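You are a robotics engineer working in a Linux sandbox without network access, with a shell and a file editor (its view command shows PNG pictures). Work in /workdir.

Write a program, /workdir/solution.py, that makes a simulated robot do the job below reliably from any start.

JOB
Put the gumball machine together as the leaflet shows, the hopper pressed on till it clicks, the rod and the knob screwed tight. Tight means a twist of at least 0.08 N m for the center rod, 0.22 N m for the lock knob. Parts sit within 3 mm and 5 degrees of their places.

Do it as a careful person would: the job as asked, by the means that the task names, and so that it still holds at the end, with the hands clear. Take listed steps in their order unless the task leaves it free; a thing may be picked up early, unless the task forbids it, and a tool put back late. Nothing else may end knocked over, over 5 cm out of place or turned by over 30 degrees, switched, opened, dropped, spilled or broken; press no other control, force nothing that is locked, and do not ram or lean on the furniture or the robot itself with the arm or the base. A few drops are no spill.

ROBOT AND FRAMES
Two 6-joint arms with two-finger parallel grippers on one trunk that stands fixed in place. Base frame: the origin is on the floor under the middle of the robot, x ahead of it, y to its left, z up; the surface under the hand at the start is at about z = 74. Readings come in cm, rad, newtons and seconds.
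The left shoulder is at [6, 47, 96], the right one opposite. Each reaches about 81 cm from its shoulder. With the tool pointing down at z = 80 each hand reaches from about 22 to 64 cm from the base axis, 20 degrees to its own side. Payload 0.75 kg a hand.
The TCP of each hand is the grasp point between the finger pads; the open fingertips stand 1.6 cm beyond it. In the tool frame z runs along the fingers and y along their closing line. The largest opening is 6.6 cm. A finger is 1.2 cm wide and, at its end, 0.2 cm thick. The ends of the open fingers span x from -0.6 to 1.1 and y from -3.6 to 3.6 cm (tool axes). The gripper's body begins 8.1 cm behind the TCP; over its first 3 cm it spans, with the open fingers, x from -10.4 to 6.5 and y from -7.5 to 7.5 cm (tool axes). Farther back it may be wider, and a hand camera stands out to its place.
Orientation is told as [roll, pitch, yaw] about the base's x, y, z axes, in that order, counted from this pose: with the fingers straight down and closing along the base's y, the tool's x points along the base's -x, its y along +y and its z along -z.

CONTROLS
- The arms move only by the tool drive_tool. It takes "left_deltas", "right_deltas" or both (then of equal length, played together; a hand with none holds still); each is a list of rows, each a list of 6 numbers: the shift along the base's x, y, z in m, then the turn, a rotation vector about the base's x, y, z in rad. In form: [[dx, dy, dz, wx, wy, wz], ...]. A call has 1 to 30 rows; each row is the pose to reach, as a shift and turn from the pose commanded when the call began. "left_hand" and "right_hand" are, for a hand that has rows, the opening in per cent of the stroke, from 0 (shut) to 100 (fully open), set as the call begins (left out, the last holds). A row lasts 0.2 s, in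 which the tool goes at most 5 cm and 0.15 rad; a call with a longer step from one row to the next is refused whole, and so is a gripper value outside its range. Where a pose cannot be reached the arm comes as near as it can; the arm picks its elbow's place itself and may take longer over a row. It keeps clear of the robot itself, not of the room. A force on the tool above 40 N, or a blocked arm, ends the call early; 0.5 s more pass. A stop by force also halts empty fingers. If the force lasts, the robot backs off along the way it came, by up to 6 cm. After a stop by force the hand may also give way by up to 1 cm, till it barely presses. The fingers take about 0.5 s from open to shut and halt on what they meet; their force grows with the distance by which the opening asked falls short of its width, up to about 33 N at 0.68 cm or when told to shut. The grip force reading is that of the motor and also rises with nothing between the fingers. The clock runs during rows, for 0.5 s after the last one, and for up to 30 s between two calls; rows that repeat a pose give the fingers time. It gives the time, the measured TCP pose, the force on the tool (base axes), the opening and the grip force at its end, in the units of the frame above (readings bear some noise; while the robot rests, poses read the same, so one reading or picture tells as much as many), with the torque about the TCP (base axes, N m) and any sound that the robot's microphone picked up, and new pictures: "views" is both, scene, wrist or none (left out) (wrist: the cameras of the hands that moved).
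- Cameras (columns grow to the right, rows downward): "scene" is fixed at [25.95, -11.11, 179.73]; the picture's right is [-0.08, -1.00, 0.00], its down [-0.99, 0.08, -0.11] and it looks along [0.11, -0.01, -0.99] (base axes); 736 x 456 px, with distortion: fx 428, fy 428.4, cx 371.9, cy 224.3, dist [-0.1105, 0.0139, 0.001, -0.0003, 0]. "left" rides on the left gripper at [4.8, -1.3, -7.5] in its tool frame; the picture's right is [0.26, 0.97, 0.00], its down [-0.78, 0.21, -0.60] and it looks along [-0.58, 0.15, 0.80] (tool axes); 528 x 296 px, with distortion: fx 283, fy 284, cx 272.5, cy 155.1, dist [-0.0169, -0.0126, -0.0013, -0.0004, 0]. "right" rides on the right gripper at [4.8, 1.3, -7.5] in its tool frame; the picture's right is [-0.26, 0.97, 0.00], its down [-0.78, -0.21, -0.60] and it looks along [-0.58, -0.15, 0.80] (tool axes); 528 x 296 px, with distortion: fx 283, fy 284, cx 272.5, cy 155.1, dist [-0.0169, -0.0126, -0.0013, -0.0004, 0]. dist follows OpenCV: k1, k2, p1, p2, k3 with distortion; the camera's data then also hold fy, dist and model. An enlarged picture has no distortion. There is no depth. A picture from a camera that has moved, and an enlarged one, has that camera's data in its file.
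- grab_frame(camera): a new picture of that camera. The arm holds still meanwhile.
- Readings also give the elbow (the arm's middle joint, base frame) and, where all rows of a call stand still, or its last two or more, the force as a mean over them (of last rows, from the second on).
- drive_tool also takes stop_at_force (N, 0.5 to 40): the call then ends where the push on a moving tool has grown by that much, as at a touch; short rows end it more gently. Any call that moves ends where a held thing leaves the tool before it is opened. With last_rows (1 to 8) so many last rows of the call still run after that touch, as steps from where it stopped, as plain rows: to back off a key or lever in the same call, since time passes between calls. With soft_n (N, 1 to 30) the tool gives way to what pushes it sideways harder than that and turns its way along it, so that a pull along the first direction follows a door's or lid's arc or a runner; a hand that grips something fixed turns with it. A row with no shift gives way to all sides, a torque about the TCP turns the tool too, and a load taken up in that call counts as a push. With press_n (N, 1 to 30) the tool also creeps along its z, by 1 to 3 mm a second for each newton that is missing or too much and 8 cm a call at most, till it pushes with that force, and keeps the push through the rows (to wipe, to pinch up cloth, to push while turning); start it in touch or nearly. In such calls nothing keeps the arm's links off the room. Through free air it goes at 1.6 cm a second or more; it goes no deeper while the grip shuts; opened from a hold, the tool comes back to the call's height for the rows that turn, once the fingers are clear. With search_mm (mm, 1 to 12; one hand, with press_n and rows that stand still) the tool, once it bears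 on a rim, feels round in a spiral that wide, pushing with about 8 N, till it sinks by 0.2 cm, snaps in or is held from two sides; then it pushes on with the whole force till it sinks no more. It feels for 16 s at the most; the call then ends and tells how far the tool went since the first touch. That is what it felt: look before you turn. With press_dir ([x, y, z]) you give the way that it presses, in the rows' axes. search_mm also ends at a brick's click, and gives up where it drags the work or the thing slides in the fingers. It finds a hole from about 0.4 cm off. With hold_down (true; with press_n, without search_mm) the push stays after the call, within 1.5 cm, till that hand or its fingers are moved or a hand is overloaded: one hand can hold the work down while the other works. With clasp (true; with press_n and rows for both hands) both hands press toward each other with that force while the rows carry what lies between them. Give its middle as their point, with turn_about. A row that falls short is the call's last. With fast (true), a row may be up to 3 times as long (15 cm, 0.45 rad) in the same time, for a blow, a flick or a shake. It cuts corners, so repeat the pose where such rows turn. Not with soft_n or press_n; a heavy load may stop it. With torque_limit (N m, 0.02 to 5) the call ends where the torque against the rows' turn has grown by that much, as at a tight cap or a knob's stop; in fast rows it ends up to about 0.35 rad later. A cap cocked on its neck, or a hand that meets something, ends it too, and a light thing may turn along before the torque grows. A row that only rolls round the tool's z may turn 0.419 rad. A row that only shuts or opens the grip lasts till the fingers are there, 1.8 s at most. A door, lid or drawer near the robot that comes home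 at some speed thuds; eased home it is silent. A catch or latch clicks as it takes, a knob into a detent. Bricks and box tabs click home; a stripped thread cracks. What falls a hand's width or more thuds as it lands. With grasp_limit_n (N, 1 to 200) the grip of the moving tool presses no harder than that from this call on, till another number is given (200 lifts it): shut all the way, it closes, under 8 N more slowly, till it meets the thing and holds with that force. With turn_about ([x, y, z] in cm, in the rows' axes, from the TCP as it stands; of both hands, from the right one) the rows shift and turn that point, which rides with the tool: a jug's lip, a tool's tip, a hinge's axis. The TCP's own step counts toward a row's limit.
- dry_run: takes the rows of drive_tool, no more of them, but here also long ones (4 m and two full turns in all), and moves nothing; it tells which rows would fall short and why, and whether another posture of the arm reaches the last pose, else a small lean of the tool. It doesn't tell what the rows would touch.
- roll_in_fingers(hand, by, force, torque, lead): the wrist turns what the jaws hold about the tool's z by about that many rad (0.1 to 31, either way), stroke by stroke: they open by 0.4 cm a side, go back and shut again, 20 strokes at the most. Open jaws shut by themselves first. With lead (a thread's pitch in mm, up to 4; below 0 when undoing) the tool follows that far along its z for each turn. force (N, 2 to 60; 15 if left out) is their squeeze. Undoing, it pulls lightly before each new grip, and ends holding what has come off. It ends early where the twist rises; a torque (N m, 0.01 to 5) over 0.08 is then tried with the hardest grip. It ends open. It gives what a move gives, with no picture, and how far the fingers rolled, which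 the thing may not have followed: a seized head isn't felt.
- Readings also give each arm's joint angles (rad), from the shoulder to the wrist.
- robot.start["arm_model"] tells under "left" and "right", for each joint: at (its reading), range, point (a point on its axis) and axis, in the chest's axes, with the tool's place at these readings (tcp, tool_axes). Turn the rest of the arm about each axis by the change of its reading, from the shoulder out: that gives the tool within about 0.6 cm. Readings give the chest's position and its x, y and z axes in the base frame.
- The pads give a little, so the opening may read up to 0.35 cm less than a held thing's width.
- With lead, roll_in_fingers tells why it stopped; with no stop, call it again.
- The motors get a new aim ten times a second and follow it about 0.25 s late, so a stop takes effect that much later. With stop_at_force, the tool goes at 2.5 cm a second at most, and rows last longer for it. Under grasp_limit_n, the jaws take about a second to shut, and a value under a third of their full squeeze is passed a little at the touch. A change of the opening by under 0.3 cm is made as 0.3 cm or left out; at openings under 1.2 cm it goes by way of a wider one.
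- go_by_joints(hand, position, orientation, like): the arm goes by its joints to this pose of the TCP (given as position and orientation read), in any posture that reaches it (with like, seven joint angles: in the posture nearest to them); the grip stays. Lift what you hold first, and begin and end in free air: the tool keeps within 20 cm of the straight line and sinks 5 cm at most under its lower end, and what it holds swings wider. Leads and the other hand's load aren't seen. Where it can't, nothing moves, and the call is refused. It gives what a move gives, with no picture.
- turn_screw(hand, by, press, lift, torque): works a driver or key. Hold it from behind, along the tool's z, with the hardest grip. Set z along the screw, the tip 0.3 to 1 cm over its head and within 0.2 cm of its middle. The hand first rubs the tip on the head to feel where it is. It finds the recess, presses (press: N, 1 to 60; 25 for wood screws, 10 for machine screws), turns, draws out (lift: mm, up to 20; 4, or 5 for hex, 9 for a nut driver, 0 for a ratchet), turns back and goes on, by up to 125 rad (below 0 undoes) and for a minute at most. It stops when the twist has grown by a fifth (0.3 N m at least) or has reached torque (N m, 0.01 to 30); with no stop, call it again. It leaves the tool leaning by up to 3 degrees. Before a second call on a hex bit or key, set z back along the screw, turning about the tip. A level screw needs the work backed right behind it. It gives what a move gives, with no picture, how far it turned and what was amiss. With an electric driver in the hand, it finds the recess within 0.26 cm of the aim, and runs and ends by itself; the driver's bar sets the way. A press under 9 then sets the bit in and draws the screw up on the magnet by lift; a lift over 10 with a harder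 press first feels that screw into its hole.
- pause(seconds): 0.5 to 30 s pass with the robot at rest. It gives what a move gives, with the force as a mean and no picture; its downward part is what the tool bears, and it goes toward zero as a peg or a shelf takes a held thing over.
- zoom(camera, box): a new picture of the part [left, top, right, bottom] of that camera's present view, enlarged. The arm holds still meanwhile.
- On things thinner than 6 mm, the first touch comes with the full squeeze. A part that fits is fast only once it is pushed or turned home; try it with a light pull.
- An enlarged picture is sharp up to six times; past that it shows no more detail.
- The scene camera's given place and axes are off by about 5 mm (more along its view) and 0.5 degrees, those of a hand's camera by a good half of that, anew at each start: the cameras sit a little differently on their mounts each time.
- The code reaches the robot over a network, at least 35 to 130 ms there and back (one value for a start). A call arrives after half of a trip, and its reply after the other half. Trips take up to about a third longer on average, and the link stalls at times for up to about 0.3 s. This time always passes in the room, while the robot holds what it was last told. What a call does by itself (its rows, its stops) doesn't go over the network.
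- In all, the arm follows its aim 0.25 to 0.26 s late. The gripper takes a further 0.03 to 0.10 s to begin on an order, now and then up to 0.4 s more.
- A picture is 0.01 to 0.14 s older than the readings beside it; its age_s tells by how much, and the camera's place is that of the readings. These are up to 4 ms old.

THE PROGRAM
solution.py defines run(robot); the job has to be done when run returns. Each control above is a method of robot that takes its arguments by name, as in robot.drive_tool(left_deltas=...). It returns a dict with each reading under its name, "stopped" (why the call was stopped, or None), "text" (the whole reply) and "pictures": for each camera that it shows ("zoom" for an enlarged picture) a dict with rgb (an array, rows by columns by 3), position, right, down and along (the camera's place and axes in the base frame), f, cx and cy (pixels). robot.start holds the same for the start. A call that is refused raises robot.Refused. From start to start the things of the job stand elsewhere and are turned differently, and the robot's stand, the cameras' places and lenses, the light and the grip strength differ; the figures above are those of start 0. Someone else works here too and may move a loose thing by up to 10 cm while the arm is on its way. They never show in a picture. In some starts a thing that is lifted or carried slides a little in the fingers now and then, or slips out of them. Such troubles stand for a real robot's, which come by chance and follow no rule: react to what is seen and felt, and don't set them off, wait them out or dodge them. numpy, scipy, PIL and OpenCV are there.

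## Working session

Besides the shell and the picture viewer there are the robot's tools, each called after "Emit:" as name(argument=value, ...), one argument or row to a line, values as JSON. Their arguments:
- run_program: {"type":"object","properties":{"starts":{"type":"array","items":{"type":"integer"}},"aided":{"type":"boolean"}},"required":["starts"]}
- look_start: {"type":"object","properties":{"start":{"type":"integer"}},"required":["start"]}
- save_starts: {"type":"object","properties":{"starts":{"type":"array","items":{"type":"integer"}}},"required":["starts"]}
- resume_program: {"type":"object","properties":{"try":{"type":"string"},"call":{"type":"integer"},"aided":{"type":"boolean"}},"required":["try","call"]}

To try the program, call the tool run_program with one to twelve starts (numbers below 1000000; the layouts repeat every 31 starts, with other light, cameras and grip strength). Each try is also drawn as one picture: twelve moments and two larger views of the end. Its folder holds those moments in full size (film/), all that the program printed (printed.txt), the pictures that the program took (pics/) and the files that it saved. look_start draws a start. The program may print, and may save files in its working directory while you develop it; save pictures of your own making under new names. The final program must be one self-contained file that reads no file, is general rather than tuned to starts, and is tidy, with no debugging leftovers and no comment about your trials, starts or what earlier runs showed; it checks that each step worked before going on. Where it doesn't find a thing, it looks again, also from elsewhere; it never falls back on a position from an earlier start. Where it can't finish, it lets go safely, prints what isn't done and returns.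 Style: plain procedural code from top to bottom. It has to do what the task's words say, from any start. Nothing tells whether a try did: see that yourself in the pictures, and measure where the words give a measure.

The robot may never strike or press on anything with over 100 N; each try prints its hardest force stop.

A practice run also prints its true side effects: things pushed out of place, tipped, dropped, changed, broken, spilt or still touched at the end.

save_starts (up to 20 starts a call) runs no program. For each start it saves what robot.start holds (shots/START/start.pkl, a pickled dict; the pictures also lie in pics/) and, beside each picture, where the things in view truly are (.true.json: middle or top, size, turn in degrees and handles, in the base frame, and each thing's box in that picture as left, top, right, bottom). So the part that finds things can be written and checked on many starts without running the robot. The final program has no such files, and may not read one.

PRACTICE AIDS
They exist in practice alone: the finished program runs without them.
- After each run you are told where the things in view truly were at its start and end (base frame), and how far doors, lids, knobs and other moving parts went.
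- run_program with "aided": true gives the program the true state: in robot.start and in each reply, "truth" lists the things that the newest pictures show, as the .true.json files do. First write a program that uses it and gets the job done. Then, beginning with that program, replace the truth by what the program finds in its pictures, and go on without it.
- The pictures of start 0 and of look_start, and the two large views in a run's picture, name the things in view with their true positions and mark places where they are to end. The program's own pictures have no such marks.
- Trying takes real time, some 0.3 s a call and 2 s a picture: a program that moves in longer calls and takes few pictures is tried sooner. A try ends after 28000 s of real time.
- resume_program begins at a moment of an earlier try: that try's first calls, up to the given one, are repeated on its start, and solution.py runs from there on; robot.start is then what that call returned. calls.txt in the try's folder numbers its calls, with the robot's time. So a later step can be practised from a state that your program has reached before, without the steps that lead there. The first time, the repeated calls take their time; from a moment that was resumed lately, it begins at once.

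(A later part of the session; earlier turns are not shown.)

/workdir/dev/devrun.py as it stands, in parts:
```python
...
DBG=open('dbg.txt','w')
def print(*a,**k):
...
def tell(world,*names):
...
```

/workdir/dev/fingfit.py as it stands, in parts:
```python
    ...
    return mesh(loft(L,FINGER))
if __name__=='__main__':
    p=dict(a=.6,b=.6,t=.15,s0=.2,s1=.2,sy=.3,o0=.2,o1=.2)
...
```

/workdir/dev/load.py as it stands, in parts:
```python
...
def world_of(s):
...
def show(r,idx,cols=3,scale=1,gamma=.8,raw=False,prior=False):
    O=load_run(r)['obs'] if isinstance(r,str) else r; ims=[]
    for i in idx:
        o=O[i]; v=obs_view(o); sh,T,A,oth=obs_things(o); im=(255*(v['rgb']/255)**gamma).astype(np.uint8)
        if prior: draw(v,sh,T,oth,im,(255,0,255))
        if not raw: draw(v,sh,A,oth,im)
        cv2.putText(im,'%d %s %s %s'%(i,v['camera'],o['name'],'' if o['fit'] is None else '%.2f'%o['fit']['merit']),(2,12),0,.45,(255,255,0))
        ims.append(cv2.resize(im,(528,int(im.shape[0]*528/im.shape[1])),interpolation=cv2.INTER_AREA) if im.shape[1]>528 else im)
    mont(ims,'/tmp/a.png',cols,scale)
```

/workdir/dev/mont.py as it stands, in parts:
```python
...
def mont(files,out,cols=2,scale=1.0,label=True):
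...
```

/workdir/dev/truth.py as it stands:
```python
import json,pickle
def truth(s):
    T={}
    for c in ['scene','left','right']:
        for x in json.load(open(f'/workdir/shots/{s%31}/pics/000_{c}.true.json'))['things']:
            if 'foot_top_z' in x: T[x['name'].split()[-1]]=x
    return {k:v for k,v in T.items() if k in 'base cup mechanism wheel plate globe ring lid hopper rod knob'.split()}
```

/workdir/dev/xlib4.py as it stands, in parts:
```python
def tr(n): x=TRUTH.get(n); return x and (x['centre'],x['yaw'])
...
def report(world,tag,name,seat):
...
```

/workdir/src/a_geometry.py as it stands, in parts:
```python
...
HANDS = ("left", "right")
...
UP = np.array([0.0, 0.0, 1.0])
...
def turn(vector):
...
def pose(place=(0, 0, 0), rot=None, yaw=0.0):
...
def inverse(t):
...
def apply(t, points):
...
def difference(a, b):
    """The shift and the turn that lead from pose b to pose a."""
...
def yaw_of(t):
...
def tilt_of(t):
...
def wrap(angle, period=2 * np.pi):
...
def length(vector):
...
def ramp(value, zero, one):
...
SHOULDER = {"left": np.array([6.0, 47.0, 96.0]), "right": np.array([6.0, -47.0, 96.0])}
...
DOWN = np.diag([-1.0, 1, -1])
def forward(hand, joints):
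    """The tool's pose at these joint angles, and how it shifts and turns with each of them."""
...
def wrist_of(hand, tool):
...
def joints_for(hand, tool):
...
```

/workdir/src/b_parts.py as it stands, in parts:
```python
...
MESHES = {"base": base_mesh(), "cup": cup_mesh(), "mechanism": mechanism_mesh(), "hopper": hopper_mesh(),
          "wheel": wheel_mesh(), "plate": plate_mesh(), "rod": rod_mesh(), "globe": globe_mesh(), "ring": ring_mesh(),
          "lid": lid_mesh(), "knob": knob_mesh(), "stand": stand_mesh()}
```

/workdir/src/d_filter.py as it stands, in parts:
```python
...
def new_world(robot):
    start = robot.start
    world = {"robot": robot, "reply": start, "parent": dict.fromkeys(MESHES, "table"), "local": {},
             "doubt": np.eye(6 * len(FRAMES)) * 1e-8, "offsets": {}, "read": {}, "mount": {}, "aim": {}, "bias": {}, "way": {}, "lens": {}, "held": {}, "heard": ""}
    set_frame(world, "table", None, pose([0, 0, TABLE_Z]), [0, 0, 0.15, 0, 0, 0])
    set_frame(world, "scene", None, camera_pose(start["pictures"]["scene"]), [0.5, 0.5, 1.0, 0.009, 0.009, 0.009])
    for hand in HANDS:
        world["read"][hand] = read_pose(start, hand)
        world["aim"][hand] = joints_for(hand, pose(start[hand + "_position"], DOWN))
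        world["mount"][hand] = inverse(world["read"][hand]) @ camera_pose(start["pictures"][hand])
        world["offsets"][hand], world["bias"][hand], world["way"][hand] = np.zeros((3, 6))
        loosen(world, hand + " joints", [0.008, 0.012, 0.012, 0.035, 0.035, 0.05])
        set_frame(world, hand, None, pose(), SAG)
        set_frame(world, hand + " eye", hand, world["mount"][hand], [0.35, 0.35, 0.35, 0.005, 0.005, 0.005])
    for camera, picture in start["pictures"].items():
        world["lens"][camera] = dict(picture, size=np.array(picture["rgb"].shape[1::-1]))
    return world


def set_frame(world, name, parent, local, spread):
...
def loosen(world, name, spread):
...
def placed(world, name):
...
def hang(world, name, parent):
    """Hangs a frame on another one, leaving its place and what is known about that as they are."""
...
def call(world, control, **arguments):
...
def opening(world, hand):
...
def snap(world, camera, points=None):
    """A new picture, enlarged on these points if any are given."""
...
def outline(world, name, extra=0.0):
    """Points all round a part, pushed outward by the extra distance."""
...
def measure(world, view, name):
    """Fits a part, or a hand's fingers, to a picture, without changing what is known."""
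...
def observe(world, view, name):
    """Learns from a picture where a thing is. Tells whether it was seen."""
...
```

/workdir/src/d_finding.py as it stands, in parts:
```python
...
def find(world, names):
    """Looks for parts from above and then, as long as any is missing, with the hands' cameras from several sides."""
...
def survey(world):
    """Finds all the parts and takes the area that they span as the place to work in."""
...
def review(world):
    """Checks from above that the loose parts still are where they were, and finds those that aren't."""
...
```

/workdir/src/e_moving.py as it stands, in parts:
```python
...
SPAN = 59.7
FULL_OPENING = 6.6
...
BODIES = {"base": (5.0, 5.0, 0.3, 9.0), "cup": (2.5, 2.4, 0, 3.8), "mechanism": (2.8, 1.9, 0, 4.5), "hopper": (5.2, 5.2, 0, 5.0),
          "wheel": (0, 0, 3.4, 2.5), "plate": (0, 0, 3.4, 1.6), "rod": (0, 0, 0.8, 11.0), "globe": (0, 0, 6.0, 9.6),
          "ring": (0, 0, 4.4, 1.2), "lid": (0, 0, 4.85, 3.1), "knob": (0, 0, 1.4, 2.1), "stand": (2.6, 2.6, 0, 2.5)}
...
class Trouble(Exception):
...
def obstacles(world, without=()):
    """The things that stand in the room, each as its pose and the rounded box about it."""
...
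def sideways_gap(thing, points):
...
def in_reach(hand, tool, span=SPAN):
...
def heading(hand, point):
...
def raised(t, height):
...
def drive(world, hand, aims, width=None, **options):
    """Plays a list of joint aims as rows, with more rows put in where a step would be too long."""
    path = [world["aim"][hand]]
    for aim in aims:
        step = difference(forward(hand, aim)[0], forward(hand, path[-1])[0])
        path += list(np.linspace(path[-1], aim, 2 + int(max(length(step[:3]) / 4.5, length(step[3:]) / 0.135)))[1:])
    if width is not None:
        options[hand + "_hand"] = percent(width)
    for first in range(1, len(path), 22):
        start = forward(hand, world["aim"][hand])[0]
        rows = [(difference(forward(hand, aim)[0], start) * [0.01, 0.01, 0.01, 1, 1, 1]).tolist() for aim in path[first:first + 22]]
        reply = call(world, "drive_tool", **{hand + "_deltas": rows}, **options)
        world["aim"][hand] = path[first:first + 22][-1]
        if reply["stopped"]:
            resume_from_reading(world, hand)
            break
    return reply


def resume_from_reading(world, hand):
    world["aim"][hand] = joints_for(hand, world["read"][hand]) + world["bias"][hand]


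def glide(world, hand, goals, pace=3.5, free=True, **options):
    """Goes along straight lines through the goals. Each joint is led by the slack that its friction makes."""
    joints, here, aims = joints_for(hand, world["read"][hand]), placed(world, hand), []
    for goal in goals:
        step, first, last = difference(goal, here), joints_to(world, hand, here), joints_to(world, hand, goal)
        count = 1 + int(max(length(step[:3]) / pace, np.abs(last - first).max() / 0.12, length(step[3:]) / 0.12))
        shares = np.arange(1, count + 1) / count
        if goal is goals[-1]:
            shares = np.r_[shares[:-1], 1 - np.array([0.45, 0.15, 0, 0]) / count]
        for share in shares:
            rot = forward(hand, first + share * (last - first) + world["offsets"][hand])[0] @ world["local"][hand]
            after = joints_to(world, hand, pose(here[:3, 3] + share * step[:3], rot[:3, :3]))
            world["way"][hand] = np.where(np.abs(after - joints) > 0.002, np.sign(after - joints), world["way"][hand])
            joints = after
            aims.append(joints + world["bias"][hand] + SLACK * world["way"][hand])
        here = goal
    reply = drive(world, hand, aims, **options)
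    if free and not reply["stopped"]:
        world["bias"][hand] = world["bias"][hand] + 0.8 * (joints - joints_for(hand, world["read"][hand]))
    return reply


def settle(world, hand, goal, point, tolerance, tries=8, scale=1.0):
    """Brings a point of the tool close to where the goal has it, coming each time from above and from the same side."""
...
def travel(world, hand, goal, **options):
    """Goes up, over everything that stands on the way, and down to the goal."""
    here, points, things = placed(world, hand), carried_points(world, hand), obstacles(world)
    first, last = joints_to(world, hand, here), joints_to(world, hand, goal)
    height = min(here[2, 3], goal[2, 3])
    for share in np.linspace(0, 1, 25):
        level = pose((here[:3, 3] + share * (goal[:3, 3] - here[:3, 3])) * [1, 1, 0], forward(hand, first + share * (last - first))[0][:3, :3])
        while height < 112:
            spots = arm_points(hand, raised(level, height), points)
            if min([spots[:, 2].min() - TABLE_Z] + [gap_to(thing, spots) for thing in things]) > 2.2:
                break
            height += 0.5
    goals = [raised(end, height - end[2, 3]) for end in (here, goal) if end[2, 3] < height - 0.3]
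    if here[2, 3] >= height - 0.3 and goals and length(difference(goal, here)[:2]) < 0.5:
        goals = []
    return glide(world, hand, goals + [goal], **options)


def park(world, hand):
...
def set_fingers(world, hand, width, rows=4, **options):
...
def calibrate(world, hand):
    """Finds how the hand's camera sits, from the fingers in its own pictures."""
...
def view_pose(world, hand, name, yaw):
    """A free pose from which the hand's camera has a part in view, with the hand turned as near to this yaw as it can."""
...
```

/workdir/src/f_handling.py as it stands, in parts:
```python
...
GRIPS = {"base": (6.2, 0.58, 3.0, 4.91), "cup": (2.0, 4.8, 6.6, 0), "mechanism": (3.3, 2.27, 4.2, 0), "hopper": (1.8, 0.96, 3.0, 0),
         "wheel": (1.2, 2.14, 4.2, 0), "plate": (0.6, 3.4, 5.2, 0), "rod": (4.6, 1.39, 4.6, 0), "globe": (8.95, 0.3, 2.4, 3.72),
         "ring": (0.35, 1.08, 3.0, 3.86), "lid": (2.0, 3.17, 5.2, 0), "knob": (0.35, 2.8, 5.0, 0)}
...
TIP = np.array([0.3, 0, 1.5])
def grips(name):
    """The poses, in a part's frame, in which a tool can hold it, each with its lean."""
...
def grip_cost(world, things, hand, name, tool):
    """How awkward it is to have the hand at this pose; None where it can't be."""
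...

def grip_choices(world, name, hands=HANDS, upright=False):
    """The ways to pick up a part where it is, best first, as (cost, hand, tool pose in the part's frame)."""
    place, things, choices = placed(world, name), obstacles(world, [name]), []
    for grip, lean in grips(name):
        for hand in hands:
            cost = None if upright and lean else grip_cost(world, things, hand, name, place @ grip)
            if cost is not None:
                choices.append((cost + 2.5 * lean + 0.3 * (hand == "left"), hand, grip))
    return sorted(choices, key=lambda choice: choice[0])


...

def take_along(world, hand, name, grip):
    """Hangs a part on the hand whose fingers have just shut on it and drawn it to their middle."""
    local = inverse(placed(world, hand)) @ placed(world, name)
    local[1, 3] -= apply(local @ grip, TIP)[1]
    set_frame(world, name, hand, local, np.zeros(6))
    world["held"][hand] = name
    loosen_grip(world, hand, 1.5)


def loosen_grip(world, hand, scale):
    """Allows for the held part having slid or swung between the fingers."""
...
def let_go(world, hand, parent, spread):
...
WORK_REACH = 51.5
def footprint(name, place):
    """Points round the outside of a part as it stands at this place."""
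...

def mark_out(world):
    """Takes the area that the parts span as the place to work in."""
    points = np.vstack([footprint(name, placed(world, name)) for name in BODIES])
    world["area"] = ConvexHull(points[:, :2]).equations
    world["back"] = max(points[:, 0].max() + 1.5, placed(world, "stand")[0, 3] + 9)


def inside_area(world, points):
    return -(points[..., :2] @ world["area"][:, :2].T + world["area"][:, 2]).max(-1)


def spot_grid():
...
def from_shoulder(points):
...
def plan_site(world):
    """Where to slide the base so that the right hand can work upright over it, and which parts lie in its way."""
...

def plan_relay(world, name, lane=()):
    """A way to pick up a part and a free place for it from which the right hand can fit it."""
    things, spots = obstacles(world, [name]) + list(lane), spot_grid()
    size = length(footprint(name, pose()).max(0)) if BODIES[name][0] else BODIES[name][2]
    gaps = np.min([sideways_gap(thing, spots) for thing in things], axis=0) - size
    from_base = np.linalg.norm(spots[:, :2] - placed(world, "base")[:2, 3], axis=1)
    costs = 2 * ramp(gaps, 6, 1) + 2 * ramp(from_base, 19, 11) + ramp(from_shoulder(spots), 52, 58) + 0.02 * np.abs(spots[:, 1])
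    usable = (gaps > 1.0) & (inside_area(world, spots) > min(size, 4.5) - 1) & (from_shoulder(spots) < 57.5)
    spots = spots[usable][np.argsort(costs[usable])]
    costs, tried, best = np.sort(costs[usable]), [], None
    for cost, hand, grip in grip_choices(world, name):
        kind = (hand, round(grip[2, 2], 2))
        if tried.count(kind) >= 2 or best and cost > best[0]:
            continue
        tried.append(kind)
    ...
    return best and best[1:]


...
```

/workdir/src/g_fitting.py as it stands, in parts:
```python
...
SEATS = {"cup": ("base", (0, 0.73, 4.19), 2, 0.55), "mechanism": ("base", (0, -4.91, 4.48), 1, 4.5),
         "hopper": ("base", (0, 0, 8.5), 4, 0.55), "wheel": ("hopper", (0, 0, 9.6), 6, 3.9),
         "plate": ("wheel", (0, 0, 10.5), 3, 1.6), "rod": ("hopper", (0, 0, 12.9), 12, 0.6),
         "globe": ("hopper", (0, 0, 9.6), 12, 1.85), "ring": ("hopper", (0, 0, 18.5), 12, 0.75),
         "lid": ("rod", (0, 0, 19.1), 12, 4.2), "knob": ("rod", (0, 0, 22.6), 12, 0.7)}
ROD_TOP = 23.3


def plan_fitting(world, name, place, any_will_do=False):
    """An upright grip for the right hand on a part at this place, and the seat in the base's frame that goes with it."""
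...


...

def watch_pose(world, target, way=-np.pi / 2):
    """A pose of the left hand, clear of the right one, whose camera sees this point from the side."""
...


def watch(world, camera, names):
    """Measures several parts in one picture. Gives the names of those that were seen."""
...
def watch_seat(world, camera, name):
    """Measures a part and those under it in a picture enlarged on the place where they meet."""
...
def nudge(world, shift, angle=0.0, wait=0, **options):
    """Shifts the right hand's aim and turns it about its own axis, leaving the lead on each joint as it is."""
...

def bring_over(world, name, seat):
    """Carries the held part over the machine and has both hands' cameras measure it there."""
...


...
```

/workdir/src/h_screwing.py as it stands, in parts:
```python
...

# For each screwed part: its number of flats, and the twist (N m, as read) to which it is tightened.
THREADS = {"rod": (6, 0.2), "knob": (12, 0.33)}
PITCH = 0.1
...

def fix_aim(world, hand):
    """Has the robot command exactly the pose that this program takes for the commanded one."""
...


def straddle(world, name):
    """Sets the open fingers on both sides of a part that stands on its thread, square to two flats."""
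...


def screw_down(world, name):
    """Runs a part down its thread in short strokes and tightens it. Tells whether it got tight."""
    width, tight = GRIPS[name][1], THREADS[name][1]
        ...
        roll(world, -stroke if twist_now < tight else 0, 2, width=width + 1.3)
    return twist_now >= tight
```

```bash
cd /workdir; python3 - <<'EOF'
p='src/e_moving.py'; s=open(p).read()
s=s.replace('''        if reply["stopped"]:
            resume_from_reading(world, hand)
            break
    return reply


def resume_from_reading(world, hand):
    world["aim"][hand] = joints_for(hand, world["read"][hand]) + world["bias"][hand]
''','''        if reply["stopped"]:
            world["aim"][hand] = joints_for(hand, world["read"][hand]) + world["bias"][hand]
            fix_aim(world, hand)
            break
    name = world["held"].get(hand)
    if name and ("left the tool" in str(reply["stopped"]) or opening(world, hand) < 0.5 * GRIPS[name][1]):
        del world["held"][hand]
        over_seat = length((placed(world, name) - placed(world, "base"))[:2, 3]) < 6
        hang(world, name, SEATS[name][0] if over_seat else "table")
        raise Trouble(f"the {name} slipped out of the fingers")
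    return reply


def fix_aim(world, hand):
    """Has the robot command exactly the pose that this program takes for the commanded one."""
    aim = forward(hand, world["aim"][hand])[0]
    call(world, "go_by_joints", hand=hand, position=aim[:3, 3].tolist(),
         orientation=Rotation.from_matrix(aim[:3, :3] @ DOWN).as_euler("xyz").tolist())
''')
s=s.replace('''    if free and not reply["stopped"]:
        world["bias"][hand] = world["bias"][hand] + 0.8 * (joints - joints_for(hand, world["read"][hand]))
    return reply
''','''    if reply["stopped"]:
        raise Trouble(f"the {hand} hand was stopped on its way")
    if free:
        world["bias"][hand] = world["bias"][hand] + 0.8 * (joints - joints_for(hand, world["read"][hand]))
''')
s=s.replace("    return glide(world, hand, goals + [goal], **options)","    glide(world, hand, goals + [goal], **options)")
open(p,'w').write(s)

p='src/f_handling.py'; s=open(p).read()
a=s.index('def grip_choices'); b=s.index('def take_along')
s=s[:a]+'''def around(world, name):
    """What the hand has to keep clear of when it goes for a part."""
    return obstacles(world, machine(world) if name in machine(world) else [name])


def grip_choices(world, name):
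    """The ways to take a part where it is, best first, as (cost, hand, tool pose in the part's frame)."""
    place, things, choices = placed(world, name), around(world, name), []
    for grip, lean in grips(name):
        for hand in HANDS:
            cost = grip_cost(world, things, hand, name, place @ grip)
            if cost is not None:
                choices.append((cost + 2.5 * lean + 0.3 * (hand == "left"), hand, grip))
    return sorted(choices, key=lambda choice: choice[0])


def look_at(world, hand, name, extra=1.0):
    return observe(world, snap(world, hand, outline(world, name, extra)), name)


def square_up_cup(world, hand):
    """The cup is only a little longer than wide. Tells from near by which way it lies, and whether that is as thought."""
    view, thought = snap(world, hand, outline(world, "cup", 0.5)), world["local"]["cup"]
    merits = []
    for local in (thought, thought @ pose(yaw=np.pi / 2)):
        set_frame(world, "cup", world["parent"]["cup"], local, [0.2, 0.2, 0.03, 0.003, 0.003, 0.03])
        fit = measure(world, view, "cup")
        merits.append(fit["merit"] if fit else 0)
    print("   cup merits", merits)  # DBG
    if merits[0] + 0.02 > merits[1]:
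        world["local"]["cup"] = thought
    return merits[0] + 0.02 > merits[1]


def grasp(world, name, hand, grip):
    """Looks at a part on the way down to it, and shuts the fingers on it with this grip."""
    height, width, wide, _ = GRIPS[name]
    above = BODIES[name][3] - height + 1.5
    park(world, HANDS[hand == "left"])
    travel(world, hand, view_pose(world, hand, name, yaw_of(placed(world, name) @ grip @ pose(rot=DOWN))), width=FULL_OPENING)
    loosen(world, name, [0.3, 0.3, 0, 0, 0, 0.03])
    if not (look_at(world, hand, name, 3.0) and look_at(world, hand, name)):
        raise Trouble(f"the {name} isn't where it was")
    if name == "cup" and not square_up_cup(world, hand):
        raise Trouble("the cup lies the other way round")
    travel(world, hand, raised(placed(world, name) @ grip, above))
    if not look_at(world, hand, name):
        raise Trouble(f"the {name} isn't where it was")
    set_fingers(world, hand, wide, 2)
    settle(world, hand, raised(placed(world, name) @ grip, above), TIP, 0.25, 2)
    glide(world, hand, [raised(placed(world, name) @ grip, 0.3)], pace=1.0)
    look_at(world, hand, name)
    settle(world, hand, placed(world, name) @ grip, TIP, 0.08, 4, 0.7)
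    print("   pick miss", (difference(placed(world, hand), placed(world, name) @ grip) * [10, 10, 10, 57, 57, 57]).round(1))  # DBG
    set_fingers(world, hand, 0, 6, grasp_limit_n=200)
    print("   width", name, opening(world, hand))  # DBG
    if not max(width - 0.45, 0.5 * width) < opening(world, hand) < width + 0.35:
        raise Trouble(f"the fingers didn't get the {name}")


def pick(world, name, hand, grip):
    """Takes a part with this grip, lifts it a little and looks how it sits in the fingers."""
    grasp(world, name, hand, grip)
    take_along(world, hand, name, grip)
    glide(world, hand, [raised(placed(world, hand), 4)], pace=1.5)
    look_at_held(world, hand)


def look_at_held(world, hand):
    for scale in (0, 2, 4):
        loosen_grip(world, hand, scale)
        if look_at(world, hand, world["held"][hand]):
            return
    raise Trouble(f"the {world['held'][hand]} doesn't show in the fingers")


'''+s[b:]
a=s.index('def mark_out'); b=s.index('def inside_area'); s=s[:a]+s[b:]
a=s.index('def plan_relay')
s=s[:a]+'''def free_spots(world, name, things):
    """Free places for a part within the right hand's reach, and their costs, best first."""
    spots = spot_grid()
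    size = length(footprint(name, pose()).max(0)) if BODIES[name][0] else BODIES[name][2]
    gaps = np.min([sideways_gap(thing, spots) for thing in things], axis=0) - size
    from_base = np.linalg.norm(spots[:, :2] - placed(world, "base")[:2, 3], axis=1)
    costs = 2 * ramp(gaps, 6, 1) + 2 * ramp(from_base, 19, 11) + ramp(from_shoulder(spots), 52, 58) + 0.02 * np.abs(spots[:, 1])
    usable = (gaps > 1.0) & (inside_area(world, spots) > min(size, 4.5) - 1) & (from_shoulder(spots) < 57.5)
    return spots[usable][np.argsort(costs[usable])], np.sort(costs[usable])


def plan_place(world, name, hand, grip, lane=()):
    """The cost and the pose of the best place where a hand with this grip can set a part down for the right hand."""
    things, choices = obstacles(world, [name]) + list(lane), []
    spots, costs = free_spots(world, name, things)
    reach = np.linalg.norm(spots[:, :2] - SHOULDER[hand][:2], axis=1) < 57.5 + 21 * np.sqrt(1 - min(grip[2, 2] ** 2, 1))
    for spot, spot_cost in list(zip(spots[reach], costs[reach]))[:160:4]:
        for swing in (0, 0.4, -0.4, 0.9, -0.9):
            place = pose(spot, yaw=heading(hand, spot) + swing - yaw_of(grip @ pose(rot=DOWN)))
            cost = grip_cost(world, things, hand, name, place @ grip)
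            if cost is not None:
                choices.append((cost + spot_cost, place))
    choices.sort(key=lambda choice: choice[0])
    return next((choice for choice in choices[:40] if plan_fitting(world, name, choice[1], lane, 0)), None)


def plan_relay(world, name, lane=()):
    """The hand, the grip and the place with which to bring a part to where the right hand can fit it from."""
    tried, best = [], None
    for cost, hand, grip in grip_choices(world, name):
        tried.append((hand, round(grip[2, 2], 2)))
        if tried.count(tried[-1]) <= 2 and (best is None or cost < best[0]):
            choice = plan_place(world, name, hand, grip, lane)
            if choice and (best is None or cost + choice[0] < best[0]):
                best = (cost + choice[0], hand, grip, choice[1])
    return best and best[1:]


def tool_for(world, hand, place):
    """The tool's pose that has the held part at this place."""
    return place @ inverse(world["local"][world["held"][hand]])


def put_down(world, hand, place):
    name = world["held"][hand]
    travel(world, hand, tool_for(world, hand, raised(place, 3)))
    loosen_grip(world, hand, 1.0)
    look_at(world, hand, name)
    settle(world, hand, tool_for(world, hand, raised(place, 0.3)), TIP, 0.3, 2)
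    glide(world, hand, [tool_for(world, hand, raised(place, -0.25))], pace=0.3, free=False)
    let_go(world, hand, "table", np.zeros(6))
    place = world["local"][name]
    set_frame(world, name, "table", pose(place[:3, 3] * [1, 1, 0], yaw=yaw_of(place)), [0.3, 0.3, 0, 0, 0, 0.06])
    glide(world, hand, [raised(placed(world, hand), BODIES[name][3] - GRIPS[name][0] + 2.5)], pace=1.5)


def relay(world, name, lane=()):
    """Moves a part to a handier place, off the lane. Tells whether there is one."""
    plan = plan_relay(world, name, lane)
    print("   relay", name, plan and (plan[0], plan[2][:2, 3], round(np.degrees(tilt_of(plan[1] @ pose(rot=DOWN))))))  # DBG
    if plan:
        hand, grip, place = plan
        pick(world, name, hand, grip)
        put_down(world, hand, place)
        review(world)
    return bool(plan)


def plan_slide(world, shift):
    """The hand and the grip that can slide the base farthest along this shift, and the share of it that they manage."""
    base, things, best = placed(world, "base"), around(world, "base"), None
    for cost, hand, grip in grip_choices(world, "base"):
        tenths = 0
        while tenths < 10 and grip_cost(world, things, hand, "base", pose((tenths + 1) / 10 * shift) @ base @ grip) is not None:
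            tenths += 1
        if tenths and (best is None or cost - tenths < best[0]):
            best = (cost - tenths, hand, grip, tenths / 10)
    if best is None:
        raise Trouble("no hand can slide the base")
    return best[1:]


def slide_base(world, shift):
    hand, grip, share = plan_slide(world, shift)
    print("   slide", hand, shift, share, round(np.degrees(tilt_of(grip @ pose(rot=DOWN)))))  # DBG
    grasp(world, "base", hand, grip)
    start = placed(world, hand)
    goal = pose(share * shift) @ start
    glide(world, hand, [goal], pace=1.0, free=False)
    glide(world, hand, [pose(difference(goal, placed(world, hand))[:3] * [1, 1, 0]) @ goal], pace=0.7, free=False)
    glide(world, hand, [placed(world, hand)], free=False)
    set_fingers(world, hand, GRIPS["base"][2])
    world["local"]["base"] = pose(difference(placed(world, hand), start)[:3] * [1, 1, 0]) @ world["local"]["base"]
    glide(world, hand, [raised(placed(world, hand), 6)], pace=1.5)
    find(world, ["base"])


def bring_base(world):
    """Slides the base, which is too heavy to lift, to where the right hand can work upright over it."""
    for _ in range(8):
        base = placed(world, "base")
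        if from_shoulder(base[:3, 3]) < WORK_REACH:
            return
        site, blocking = plan_site(world)
        lane = [(pose(share * (site - base[:3, 3])) @ base, (6.4, 6.4, 1.0, 9.0)) for share in np.linspace(0, 1, 6)]
        if not blocking:
            slide_base(world, site - base[:3, 3])
        elif not any(relay(world, name, lane) for name in blocking if name != "stand"):
            break
    raise Trouble("the base can't be brought within reach")


def keep_at_hand(world, names, body):
    """Moves those of the parts that would be out of reach once the machine has grown to this size."""
    for name in names:
        tower = [(placed(world, "base"), body)]
        if name != "rod" and not plan_fitting(world, name, placed(world, name), tower):
            relay(world, name, tower)


'''
open(p,'w').write(s)

p='src/g_fitting.py'; s=open(p).read()
a=s.index('def plan_fitting'); b=s.index('def watch_pose')
s=s[:a]+'''def plan_fitting(world, name, place, lane=(), most_lean=0.65):
    """A grip for the right hand on a part at this place, and the seat in the base's frame that goes with it."""
    _, spot, count, _ = SEATS[name]
    base, things, best = placed(world, "base"), around(world, name) + list(lane), None
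    top = ROD_TOP + 1 if name in UPPER_PARTS else spot[2] + 5
    for grip, lean in grips(name):
        if lean > most_lean * (name not in ("cup", "mechanism", "hopper", "globe")) or best and 4 * lean > best[0]:
            break
        here = grip_cost(world, things, "right", name, place @ grip)
        if here is None or best and here + 4 * lean > best[0]:
            continue
        for yaw in np.arange(count) * 2 * np.pi / count:
            tool = raised(base @ pose(spot, yaw=yaw) @ grip, top - spot[2])
            if in_reach("right", tool, SPAN + 1.5):
                cost = (here + 4 * lean + 0.4 * abs(wrap(yaw_of(tool @ pose(rot=DOWN)) - 0.4))
                        + 0.1 * max(length(wrist_of("right", tool)) - 57, 0))
                if best is None or cost < best[0]:
                    best = (cost, grip, pose(spot, yaw=yaw))
    return best and best[1:]


def seat_pose(world, name):
    """Where a part belongs. One that slides over another is centred on that one."""
    place, host = placed(world, "base") @ world["seats"][name], placed(world, SEATS[name][0])
    if SEATS[name][0] != "base":
        place[:3, 3] = apply(host, UP * (inverse(host) @ place)[2, 3])
    return place


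def off_seat(world, name):
    return difference(placed(world, name), seat_pose(world, name))


def machine(world):
    return ["base"] + [name for name in SEATS if world["parent"][name] in MESHES]


'''+s[b:]
s=s.replace('ROD_TOP = 23.3\n','ROD_TOP = 23.3\nUPPER_PARTS = ("globe", "ring", "lid", "knob")\n')
a=s.index('def bring_over')
s=s[:a]+'''def watch_held(world, name, scale):
    """Measures the held part against its seat with both hands' cameras, allowing for more slip where it doesn't show."""
    for more in (0, 2, 4):
        loosen_grip(world, "right", scale + more)
        if all([name in watch_seat(world, camera, name) for camera in HANDS]):
            return
        print("   not seen by both", name)  # DBG


def bring_over(world, name):
    """Carries the held part over the machine and has both hands' cameras measure it there."""
    entry = SEATS[name][3]
    top = max(placed(world, other)[2, 3] + BODIES[other][3] for other in machine(world))
    travel(world, "right", tool_for(world, "right", raised(seat_pose(world, name), max(entry + 2, top + 1.2 - seat_pose(world, name)[2, 3]))))
    travel(world, "left", watch_pose(world, seat_pose(world, name)[:3, 3] + UP * entry), width=FULL_OPENING)
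    loosen_grip(world, "right", 1.5)
    loosen(world, "base", [0.2, 0.2, 0, 0, 0, 0.02])
    seen = watch(world, "right", [name] + machine(world)[::-1]) + watch(world, "left", machine(world) + [name])
    report(world, "over", name)  # DBG
    if "base" not in seen:
        raise Trouble("the base isn't where it was")


def line_up(world, name, offset):
    """Holds the part just over the mouth of its seat, as exactly as the cameras can tell."""
    goal = lambda gap: tool_for(world, "right", pose(offset + UP * (SEATS[name][3] + gap)) @ seat_pose(world, name))
    glide(world, "right", [goal(1.0)], pace=1.5)
    for attempt in range(6):
        settle(world, "right", goal(0.4), world["local"][name][:3, 3], 0.05)
        watch_held(world, name, 0.15)
        report(world, "lined", name)  # DBG
        miss = off_seat(world, name)
        if length(miss[:2] - offset[:2]) < 0.06 + 0.01 * attempt and length(miss[3:]) < 0.025 + 0.003 * attempt:
            return


def lower(world, name):
    """Lowers the part in short steps until it bears on something. Tells whether it has gone into its seat."""
    start, sent, lag, entry = world["read"]["right"][2, 3], 0.0, 0.0, SEATS[name][3]
    guided = lambda: entry > 3 and off_seat(world, name)[2] < entry - 1.9
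    while lag < (0.9 if guided() and off_seat(world, name)[2] > 0.3 else 0.55) and off_seat(world, name)[2] > -0.6:
        nudge(world, -0.35 * UP)
        sent += 0.35
        lag = sent - start + world["read"]["right"][2, 3]
        print("    low", round(sent, 2), round(lag, 2), (off_seat(world, name)[:3] * 10).round(1), world["reply"]["right_mean force"])  # DBG
    nudge(world, UP * max(lag - 0.15, 0))
    watch_held(world, name, 0.5)
    report(world, "lowered", name)  # DBG
    return sits(world, name) or guided()


def sits(world, name):
    miss = off_seat(world, name)
    return length(miss[:2]) < 0.3 and miss[2] < max(0.3, min(0.3 * SEATS[name][3], 0.45)) and length(miss[3:5]) < 0.07


def press_home(world):
    """Pushes straight down on what the right hand grips until the hopper clicks. Tells whether it did."""
    way = -UP - 0.16 * turn([0, 0, world["aim"]["right"][0]])[:, 0]
    world["heard"], first = "", world["aim"]["right"]
    for _ in range(10):
        reply = nudge(world, 0.5 * way)
        print("    press", reply["right_ft_force"], world["heard"], tr("hopper"))  # DBG
        if "snap" in world["heard"] or reply["stopped"]:
            break
    drive(world, "right", [first] * 3)
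    return "snap" in world["heard"]


def insert(world, name):
    """Sets the held part into its seat, trying beside the first aim where it catches on the rim."""
    bring_over(world, name)
    for x, y in ((0, 0), (0, 0), (0.12, 0), (-0.12, 0), (0, 0.12), (0, -0.12)):
        line_up(world, name, np.array([x, y, 0]))
        if lower(world, name) and (name != "hopper" or press_home(world)):
            let_go(world, "right", SEATS[name][0], [0.05, 0.05, 0.1, 0.015, 0.015, 0.015])
            return
    raise Trouble(f"the {name} doesn't go into its place")


def inspect(world, name):
    """Tells whether a part that the fingers have left sits in its place. It may have slid there by itself."""
    view = snap(world, "left", np.vstack([outline(world, name, 1.0), apply(seat_pose(world, name), MESHES[name]["points"])]))
    left_at, stuck = world["local"][name], measure(world, view, name)
    world["local"][name] = inverse(placed(world, SEATS[name][0])) @ seat_pose(world, name)
    home = measure(world, view, name)
    if stuck and (not home or stuck["merit"] > home["merit"] + 0.02):
        world["local"][name] = left_at
    seen = [name in watch_seat(world, camera, name) for camera in HANDS]
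    report(world, "inspected", name)  # DBG
    return any(seen) and sits(world, name)


def pin(world, name, height):
    """Notes that a part is now fast at this height in the base."""
    host = placed(world, SEATS[name][0])
    local = inverse(host) @ placed(world, "base") @ pose(UP * height, yaw=yaw_of(inverse(placed(world, "base")) @ placed(world, name)))
    set_frame(world, name, SEATS[name][0], pose(local[:3, 3] * UP, yaw=yaw_of(local)), [0.03, 0.03, 0.05, 0.003, 0.003, 0.02])


'''
open(p,'w').write(s)

p='src/h_screwing.py'; s=open(p).read()
a=s.index('def fix_aim'); b=s.index('def straddle'); s=s[:a]+s[b:]
open(p,'w').write(s)
p='src/d_filter.py'; s=open(p).read()
s=s.replace('"held": {}, "heard": ""}','"held": {}, "seats": {}, "heard": ""}'); open(p,'w').write(s)
EOF
cat > src/i_main.py <<'EOF'
# ---------------------------------------------------------------- the job

def fetch(world, name):
    """Gets a part into the right hand, by way of a handier place if need be."""
    if not plan_fitting(world, name, placed(world, name)):
        relay(world, name)
    plan = plan_fitting(world, name, placed(world, name))
    if not plan:
        raise Trouble(f"the {name} is out of reach")
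    grip, world["seats"][name] = plan
    print("   fetch", name, round(np.degrees(tilt_of(grip @ pose(rot=DOWN)))))  # DBG
    pick(world, name, "right", grip)


def install(world, name):
    """Does one step of the leaflet."""
    if name == "cup":
        bring_base(world)
    if name == "hopper":
        keep_at_hand(world, ("wheel", "plate"), (5.2, 5.2, 0, 13.5))
    if name == "rod":
        keep_at_hand(world, UPPER_PARTS, (0, 0, 6.0, ROD_TOP))
    fetch(world, name)
    mark(world, name + "_held")  # DBG
    insert(world, name)
    mark(world, name + "_in")  # DBG
    if name not in THREADS:
        glide(world, "right", [raised(placed(world, "right"), BODIES[name][3] - GRIPS[name][0] + 1.5)], pace=1.0)
    if not inspect(world, name):
        raise Trouble(f"the {name} doesn't sit in its place")
    if name == "hopper":
        pin(world, name, SEATS[name][1][2])
    if name in THREADS:
        screw_down(world, name)
        pin(world, name, THREADS[name][2])
        glide(world, "right", [raised(placed(world, "right"), BODIES[name][3] - GRIPS[name][0] + 1.5)], pace=1.0)


def clear_hands(world):
    """Sets down what a hand still holds and takes the hands up and away."""
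    for hand in HANDS:
        name = world["held"].get(hand)
        if name:
            glide(world, hand, [raised(placed(world, hand), 1 + SEATS[name][3])], pace=1.0)
            choice = plan_place(world, name, hand, inverse(world["local"][name]))
            put_down(world, hand, choice[1] if choice else world["came from"])
        elif opening(world, hand) < FULL_OPENING - 1:
            set_fingers(world, hand, opening(world, hand) + 0.8, grasp_limit_n=200)
        park(world, hand)


def assemble(world, todo):
    mishaps = 0
    while todo:
        try:
            mark(world, todo[0])  # DBG
            clear_hands(world)
            review(world)
            install(world, todo[0])
            todo.pop(0)
            mishaps = 0
        except Trouble as trouble:
            mishaps += 1
            if mishaps > 4:
                raise
            print(f"{todo[0]}: {trouble}; trying again")


def run(robot):
    world, todo = new_world(robot), list(SEATS)
    try:
        survey(world)
        for hand in HANDS:
            calibrate(world, hand)
        assemble(world, todo)
        print("The gumball machine is put together.")
    except (Trouble, robot.Refused) as trouble:
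        print(f"Stopped: {trouble}. Not done: {', '.join(todo)}.")
    clear_hands(world)
EOF
python3 - <<'EOF'
p='/workdir/src/h_screwing.py'; s=open(p).read()
s=s.replace('''# For each screwed part: its number of flats, and the twist (N m, as read) to which it is tightened.
THREADS = {"rod": (6, 0.2), "knob": (12, 0.33)}''','''# For each screwed part: its number of flats, the twist (N m, as read) to which it is tightened, and its height then.
THREADS = {"rod": (6, 0.2, 12.3), "knob": (12, 0.33, 22.2)}''')
s=s.replace("    return twist_now >= tight\n",'''    if twist_now < tight:
        raise Trouble(f"the {name} doesn't get tight")
''').replace(" Tells whether it got tight.","")
open(p,'w').write(s)
p='/workdir/src/f_handling.py'; s=open(p).read()
s=s.replace('''    local = inverse(placed(world, hand)) @ placed(world, name)
    local[1, 3]''','''    world["came from"] = placed(world, name)
    local = inverse(placed(world, hand)) @ placed(world, name)
    local[1, 3]''')
open(p,'w').write(s)
EOF
cat > dev/plansim.py <<'EOF'
from load import *
import load,builtins
def sim(s,seed=None):
    w=world_of(s); log=[]
    pts=np.vstack([footprint(n,placed(w,n)) for n in BODIES]); w['area']=ConvexHull(pts[:,:2]).equations; w['back']=max(pts[:,0].max()+1.5,placed(w,'stand')[0,3]+10)
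    load.print=lambda *a:None
    def pick_(w,name,hand,grip):
        view_pose(w,hand,name,yaw_of(placed(w,name)@grip@pose(rot=DOWN)))
        w['held'][hand]=name; w['g']=(hand[0],round(np.degrees(tilt_of(grip@pose(rot=DOWN)))))
    def put_(w,hand,place):
        n=w['held'].pop(hand); set_frame(w,n,'table',pose(-74*UP)@place,np.zeros(6)); log.append('%s>%s%d'%(n[:4],*w['g']))
    def slide_(w,shift):
        hand,grip,share=plan_slide(w,shift); w['local']['base']=pose(share*shift)@w['local']['base']; log.append('SLIDE%s%.0f/%d'%(hand[0],share*length(shift),np.degrees(tilt_of(grip@pose(rot=DOWN)))))
    load.pick=pick_; load.put_down=put_; load.slide_base=slide_; load.review=lambda w:None
    try:
        for name in SEATS:
            if name=='cup': bring_base(w)
            if name=='hopper': keep_at_hand(w,('wheel','plate'),(5.2,5.2,0,13.5))
            if name=='rod': keep_at_hand(w,UPPER_PARTS,(0,0,6.,ROD_TOP))
            fetch(w,name); w['held'].clear()
            if w['g'][1]: log.append('%s~%d'%(name[:4],w['g'][1]))
            S=seat_pose(w,name); host=SEATS[name][0]
            w['read']['right']=raised(S,2)@inverse(pose())@pose([0,0,3],DOWN); watch_pose(w,S[:3,3]+UP*SEATS[name][3])
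            set_frame(w,name,host,inverse(placed(w,host))@S,np.zeros(6))
    except Trouble as t: log.append('TROUBLE %s: %s'%(name,t))
    return log,w
if __name__=='__main__':
    for s in eval(sys.argv[1]):
        t=time.time(); log,w=sim(s); builtins.print(s,' '.join(log),placed(w,'base')[:2,3].round(),'%ds'%(time.time()-t),flush=True)
EOF
(dev/py dev/plansim.py "range(0,31,2)" > /tmp/o0 2>&1 & dev/py dev/plansim.py "range(1,31,2)" > /tmp/o1 2>&1; wait; cat /tmp/o0 /tmp/o1 | sort -n)
```

```text
                                           ~~~~~~~~~~~~~~^^^^^^
                               ~~~~~~^^^^^
                         ~~~^^^
    parent, local = world["parent"][name], world["local"][name]
    pts=np.vstack([footprint(n,placed(w,n)) for n in BODIES]); w['area']=ConvexHull(pts[:,:2]).equations; w['back']=max(pts[:,0].max()+1.5,placed(w,'stand')[0,3]+10)
    t=time.time(); log,w=sim(s); builtins.print(s,' '.join(log),placed(w,'base')[:2,3].round(),'%ds'%(time.time()-t),flush=True)
  File "/workdir/dev/plansim.py", line 29, in <module>
  File "/workdir/dev/plansim.py", line 5, in sim
  File "/workdir/src/d_filter.py", line 46, in placed
0 mech>l0 whee>l43 TROUBLE hopper: the hopper is out of reach [ 42. -12.] 0s
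KeyError: 'knob'
Traceback (most recent call last):
1 whee>r10 SLIDEr11/0 mech>l0 plat>l0 TROUBLE hopper: the hopper is out of reach [ 45. -18.] 1s
2 SLIDEr9/0 cup>l10 mech>l0 plat>l36 TROUBLE hopper: the hopper is out of reach [ 45. -15.] 0s
3 SLIDEr6/0 whee>r43 plat>l28 TROUBLE hopper: the hopper is out of reach [ 46. -18.] 0s
4 SLIDEr4/0 cup>l0 mech>l0 whee>l28 hopp>r19 plat~28 knob~36 [ 40. -10.] 2s
5 TROUBLE cup: the base can't be brought within reach [44. 11.] 0s
6 SLIDEr7/0 mech>l0 whee>l19 plat>l28 TROUBLE hopper: the hopper is out of reach [ 41. -14.] 1s
7 SLIDEr8/0 mech>l43 hopp>r19 TROUBLE wheel: the wheel is out of reach [38. -8.] 0s
8 mech>l0 plat>l10 TROUBLE hopper: the hopper is out of reach [ 47. -16.] 0s
9 ring>r10 SLIDEr9/0 TROUBLE cup: the cup is out of reach [ 40. -10.] 1s
10 TROUBLE mechanism: the mechanism is out of reach [ 46. -16.] 0s
11 TROUBLE cup: the base can't be brought within reach [50. 15.] 1s
12 mech>l0 whee>l36 TROUBLE hopper: the hopper is out of reach [ 46. -14.] 0s
13 whee>r0 SLIDEr7/9 cup>l36 mech>l43 plat~36 knob~36 [ 46. -16.] 2s
14 SLIDEr3/0 mech>l19 whee>l36 TROUBLE hopper: the hopper is out of reach [ 46. -16.] 0s
16 TROUBLE cup: the base can't be brought within reach [45.  6.] 14s
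18 SLIDEr3/0 cup>r19 mech>l0 plat>l28 TROUBLE hopper: the hopper is out of reach [ 44. -14.] 1s
20 mech>l0 plat>l19 TROUBLE hopper: the hopper is out of reach [ 41. -13.] 0s
22 SLIDEr9/0 cup>r28 mech>l0 plat>l28 TROUBLE hopper: the hopper is out of reach [ 40. -10.] 0s
24 mech>l0 plat>l19 whee~36 ring~36 [ 41. -12.] 1s
26 mech>l28 plat>l19 knob~19 [ 34. -12.] 1s
28 TROUBLE cup: the base can't be brought within reach [50.  1.] 7s
30 TROUBLE cup: the base can't be brought within reach [47.  2.] 6s
```

```bash
cd /workdir; cat >> dev/truth.py <<'EOF'
_truth=truth
def truth(s):
    T=_truth(s)
    if 'knob' not in T: T['knob']=dict(centre=[34,-14,75],yaw=0,foot_top_z=[74,76.1])
    return T
EOF
cat > dev/planview.py <<'EOF'
from plansim import *
def top(w,title):
    im=np.full((300,470,3),255,np.uint8); P=lambda p:tuple(np.int32([(40-p[1])*4.7,(78-p[0])*4.7]))
    g=spot_grid()
    for p in g[inside_area(w,g)>0]: cv2.circle(im,P(p),1,(200,200,200),-1)
    for r in (51.5,58): cv2.circle(im,P(SHOULDER['right']),int(r*4.7),(0,160,0),1)
    cv2.circle(im,P(SHOULDER['left']),int(58*4.7),(0,0,255),1)
    for n in BODIES:
        if w['parent'][n]=='table':
            cv2.polylines(im,[np.array([P(p) for p in footprint(n,placed(w,n))])],True,(0,0,0),1); cv2.putText(im,n[:3],P(placed(w,n)[:3,3]+[0,2,0]),0,.35,(200,0,0))
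    cv2.putText(im,title,(2,12),0,.38,(0,0,0)); return im
ims=[]
for s in eval(sys.argv[1]):
    log,w=sim(s); ims.append(top(w,'%d '%s+' '.join(log)))
mont(ims,'/tmp/a.png',3)
EOF
dev/py dev/planview.py "[0,8,10,9,7,5,11,16,28]"
```

```text
(no output)
```

View /tmp/a.png

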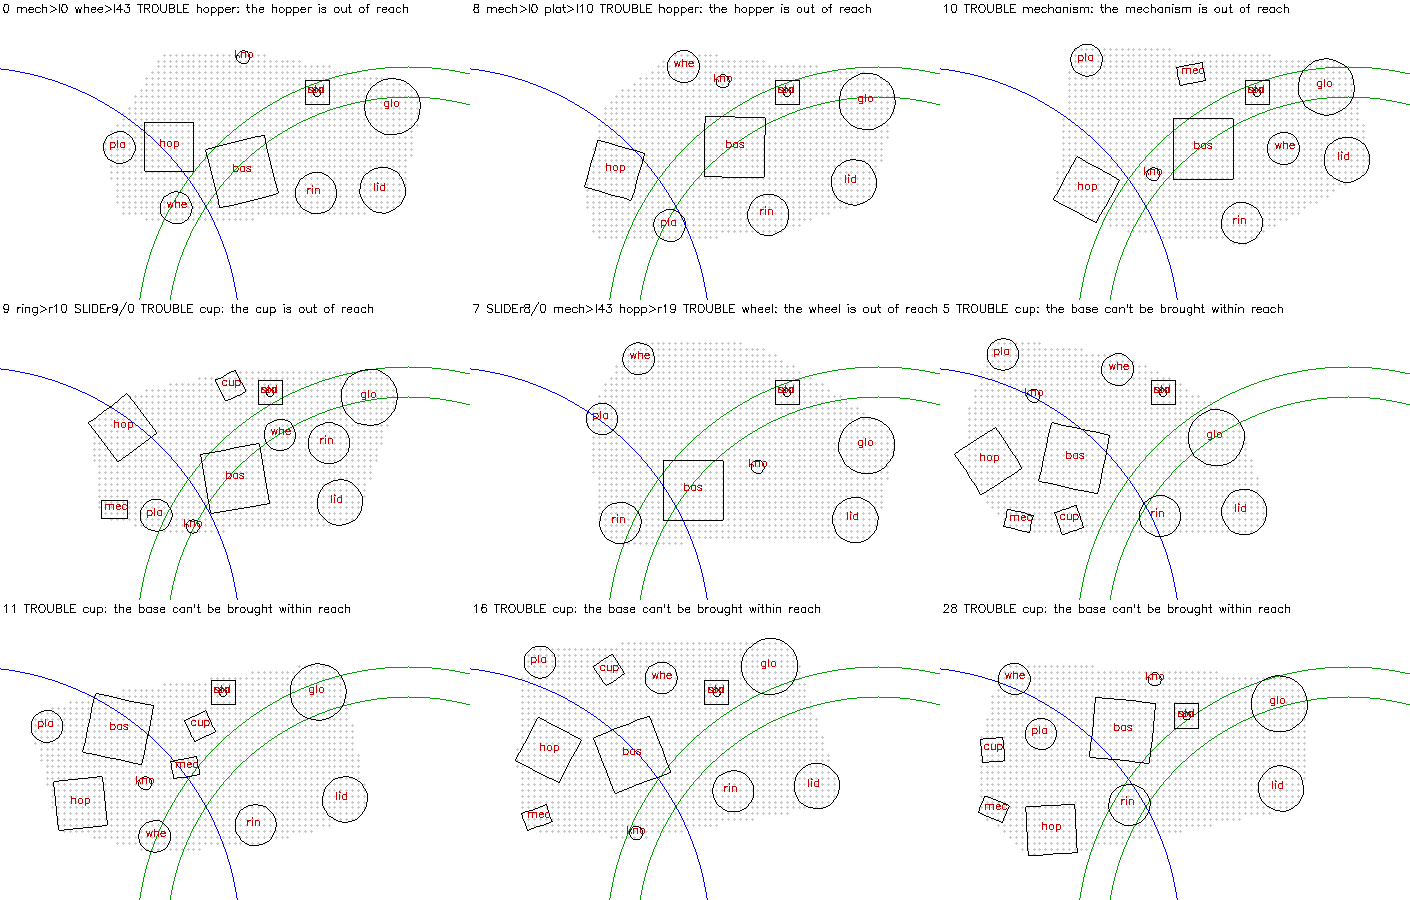

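```bash
cd /workdir; cat > /tmp/m.py <<'EOF'
from load import *
T=[truth(s) for s in range(31)]
print('rod',sorted(set((round(t['rod']['centre'][0]),t['rod']['centre'][1]) for t in T)))
for n in SEATS.keys()|{'base'}:
    P=np.array([t[n]['centre'][:2] for t in T]); R=P-np.array([t['rod']['centre'][:2] for t in T])
    d=np.array([np.linalg.norm(P-SHOULDER[h][:2],axis=1) for h in HANDS]).min(0)
    print(n.ljust(10),'rel x %.0f..%.0f y %.0f..%.0f'%(R[:,0].min(),R[:,0].max(),R[:,1].min(),R[:,1].max()),'abs x %.0f..%.0f y %.0f..%.0f'%(P[:,0].min(),P[:,0].max(),P[:,1].min(),P[:,1].max()),'far',np.sort(d)[::-1][:9].round())
G=[]
for s in range(31):
    w=world_of(s); g=[min(sideways_gap(th,footprint(n,placed(w,n))).min() for th in obstacles(w,[n,'rod'])) for n in BODIES if n not in('rod','stand')]; G.append(min(g))
print(np.sort(G).round(1))
print([round(t['base']['yaw']) for t in T])
EOF
dev/py /tmp/m.py
```

```text
rod [(53, -27.5), (53, -22.5), (53, -17.5), (53, -12.5), (58, -27.5), (58, -22.5), (58, -17.5), (58, -12.5), (58, -7.5), (63, -17.5)]
rod        rel x 0..0 y 0..0 abs x 53..63 y -28..-8 far [66. 66. 64. 63. 60. 60. 60. 60. 60.]
hopper     rel x -24..6 y 10..45 abs x 29..64 y -17..30 far [67. 65. 65. 63. 60. 59. 59. 58. 57.]
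lid        rel x -27..-13 y -26..-3 abs x 28..46 y -48..-23 far [43. 40. 40. 40. 39. 38. 37. 37. 36.]
cup        rel x -29..5 y -8..43 abs x 28..63 y -25..29 far [68. 66. 65. 63. 60. 60. 55. 54. 53.]
mechanism  rel x -29..4 y 8..42 abs x 29..62 y -13..29 far [66. 64. 61. 59. 56. 55. 53. 51. 50.]
ring       rel x -30..-4 y -15..36 abs x 26..49 y -34..8 far [62. 55. 52. 48. 46. 46. 46. 46. 44.]
knob       rel x -30..9 y -5..33 abs x 28..67 y -28..20 far [69. 69. 68. 67. 67. 66. 65. 65. 64.]
plate      rel x -28..10 y 8..43 abs x 30..68 y -14..30 far [70. 69. 69. 68. 68. 68. 66. 66. 66.]
wheel      rel x -31..8 y -6..42 abs x 28..66 y -33..24 far [73. 73. 73. 73. 72. 71. 71. 70. 70.]
base       rel x -22..-0 y 1..22 abs x 34..56 y -17..15 far [64. 61. 59. 59. 58. 58. 58. 58. 57.]
globe      rel x -11..6 y -23..-11 abs x 44..64 y -50..-19 far [62. 59. 58. 57. 57. 56. 56. 55. 55.]
[0.3 1.3 1.7 1.7 1.8 1.9 2.  2.  2.2 2.3 2.3 2.3 2.4 2.4 2.5 2.5 2.5 2.6 2.6 2.6 2.6 2.8 2.9 3.1 3.3 3.4 3.5 3.5 4.1 4.1 4.2]
[14, 109, -90, 25, -90, 168, 84, -180, -91, -80, -90, -102, -95, -86, 4, -91, 111, -105, 147, 173, -89, 109, -89, -96, 5, 172, 173, -90, -96, -83, -6]
```

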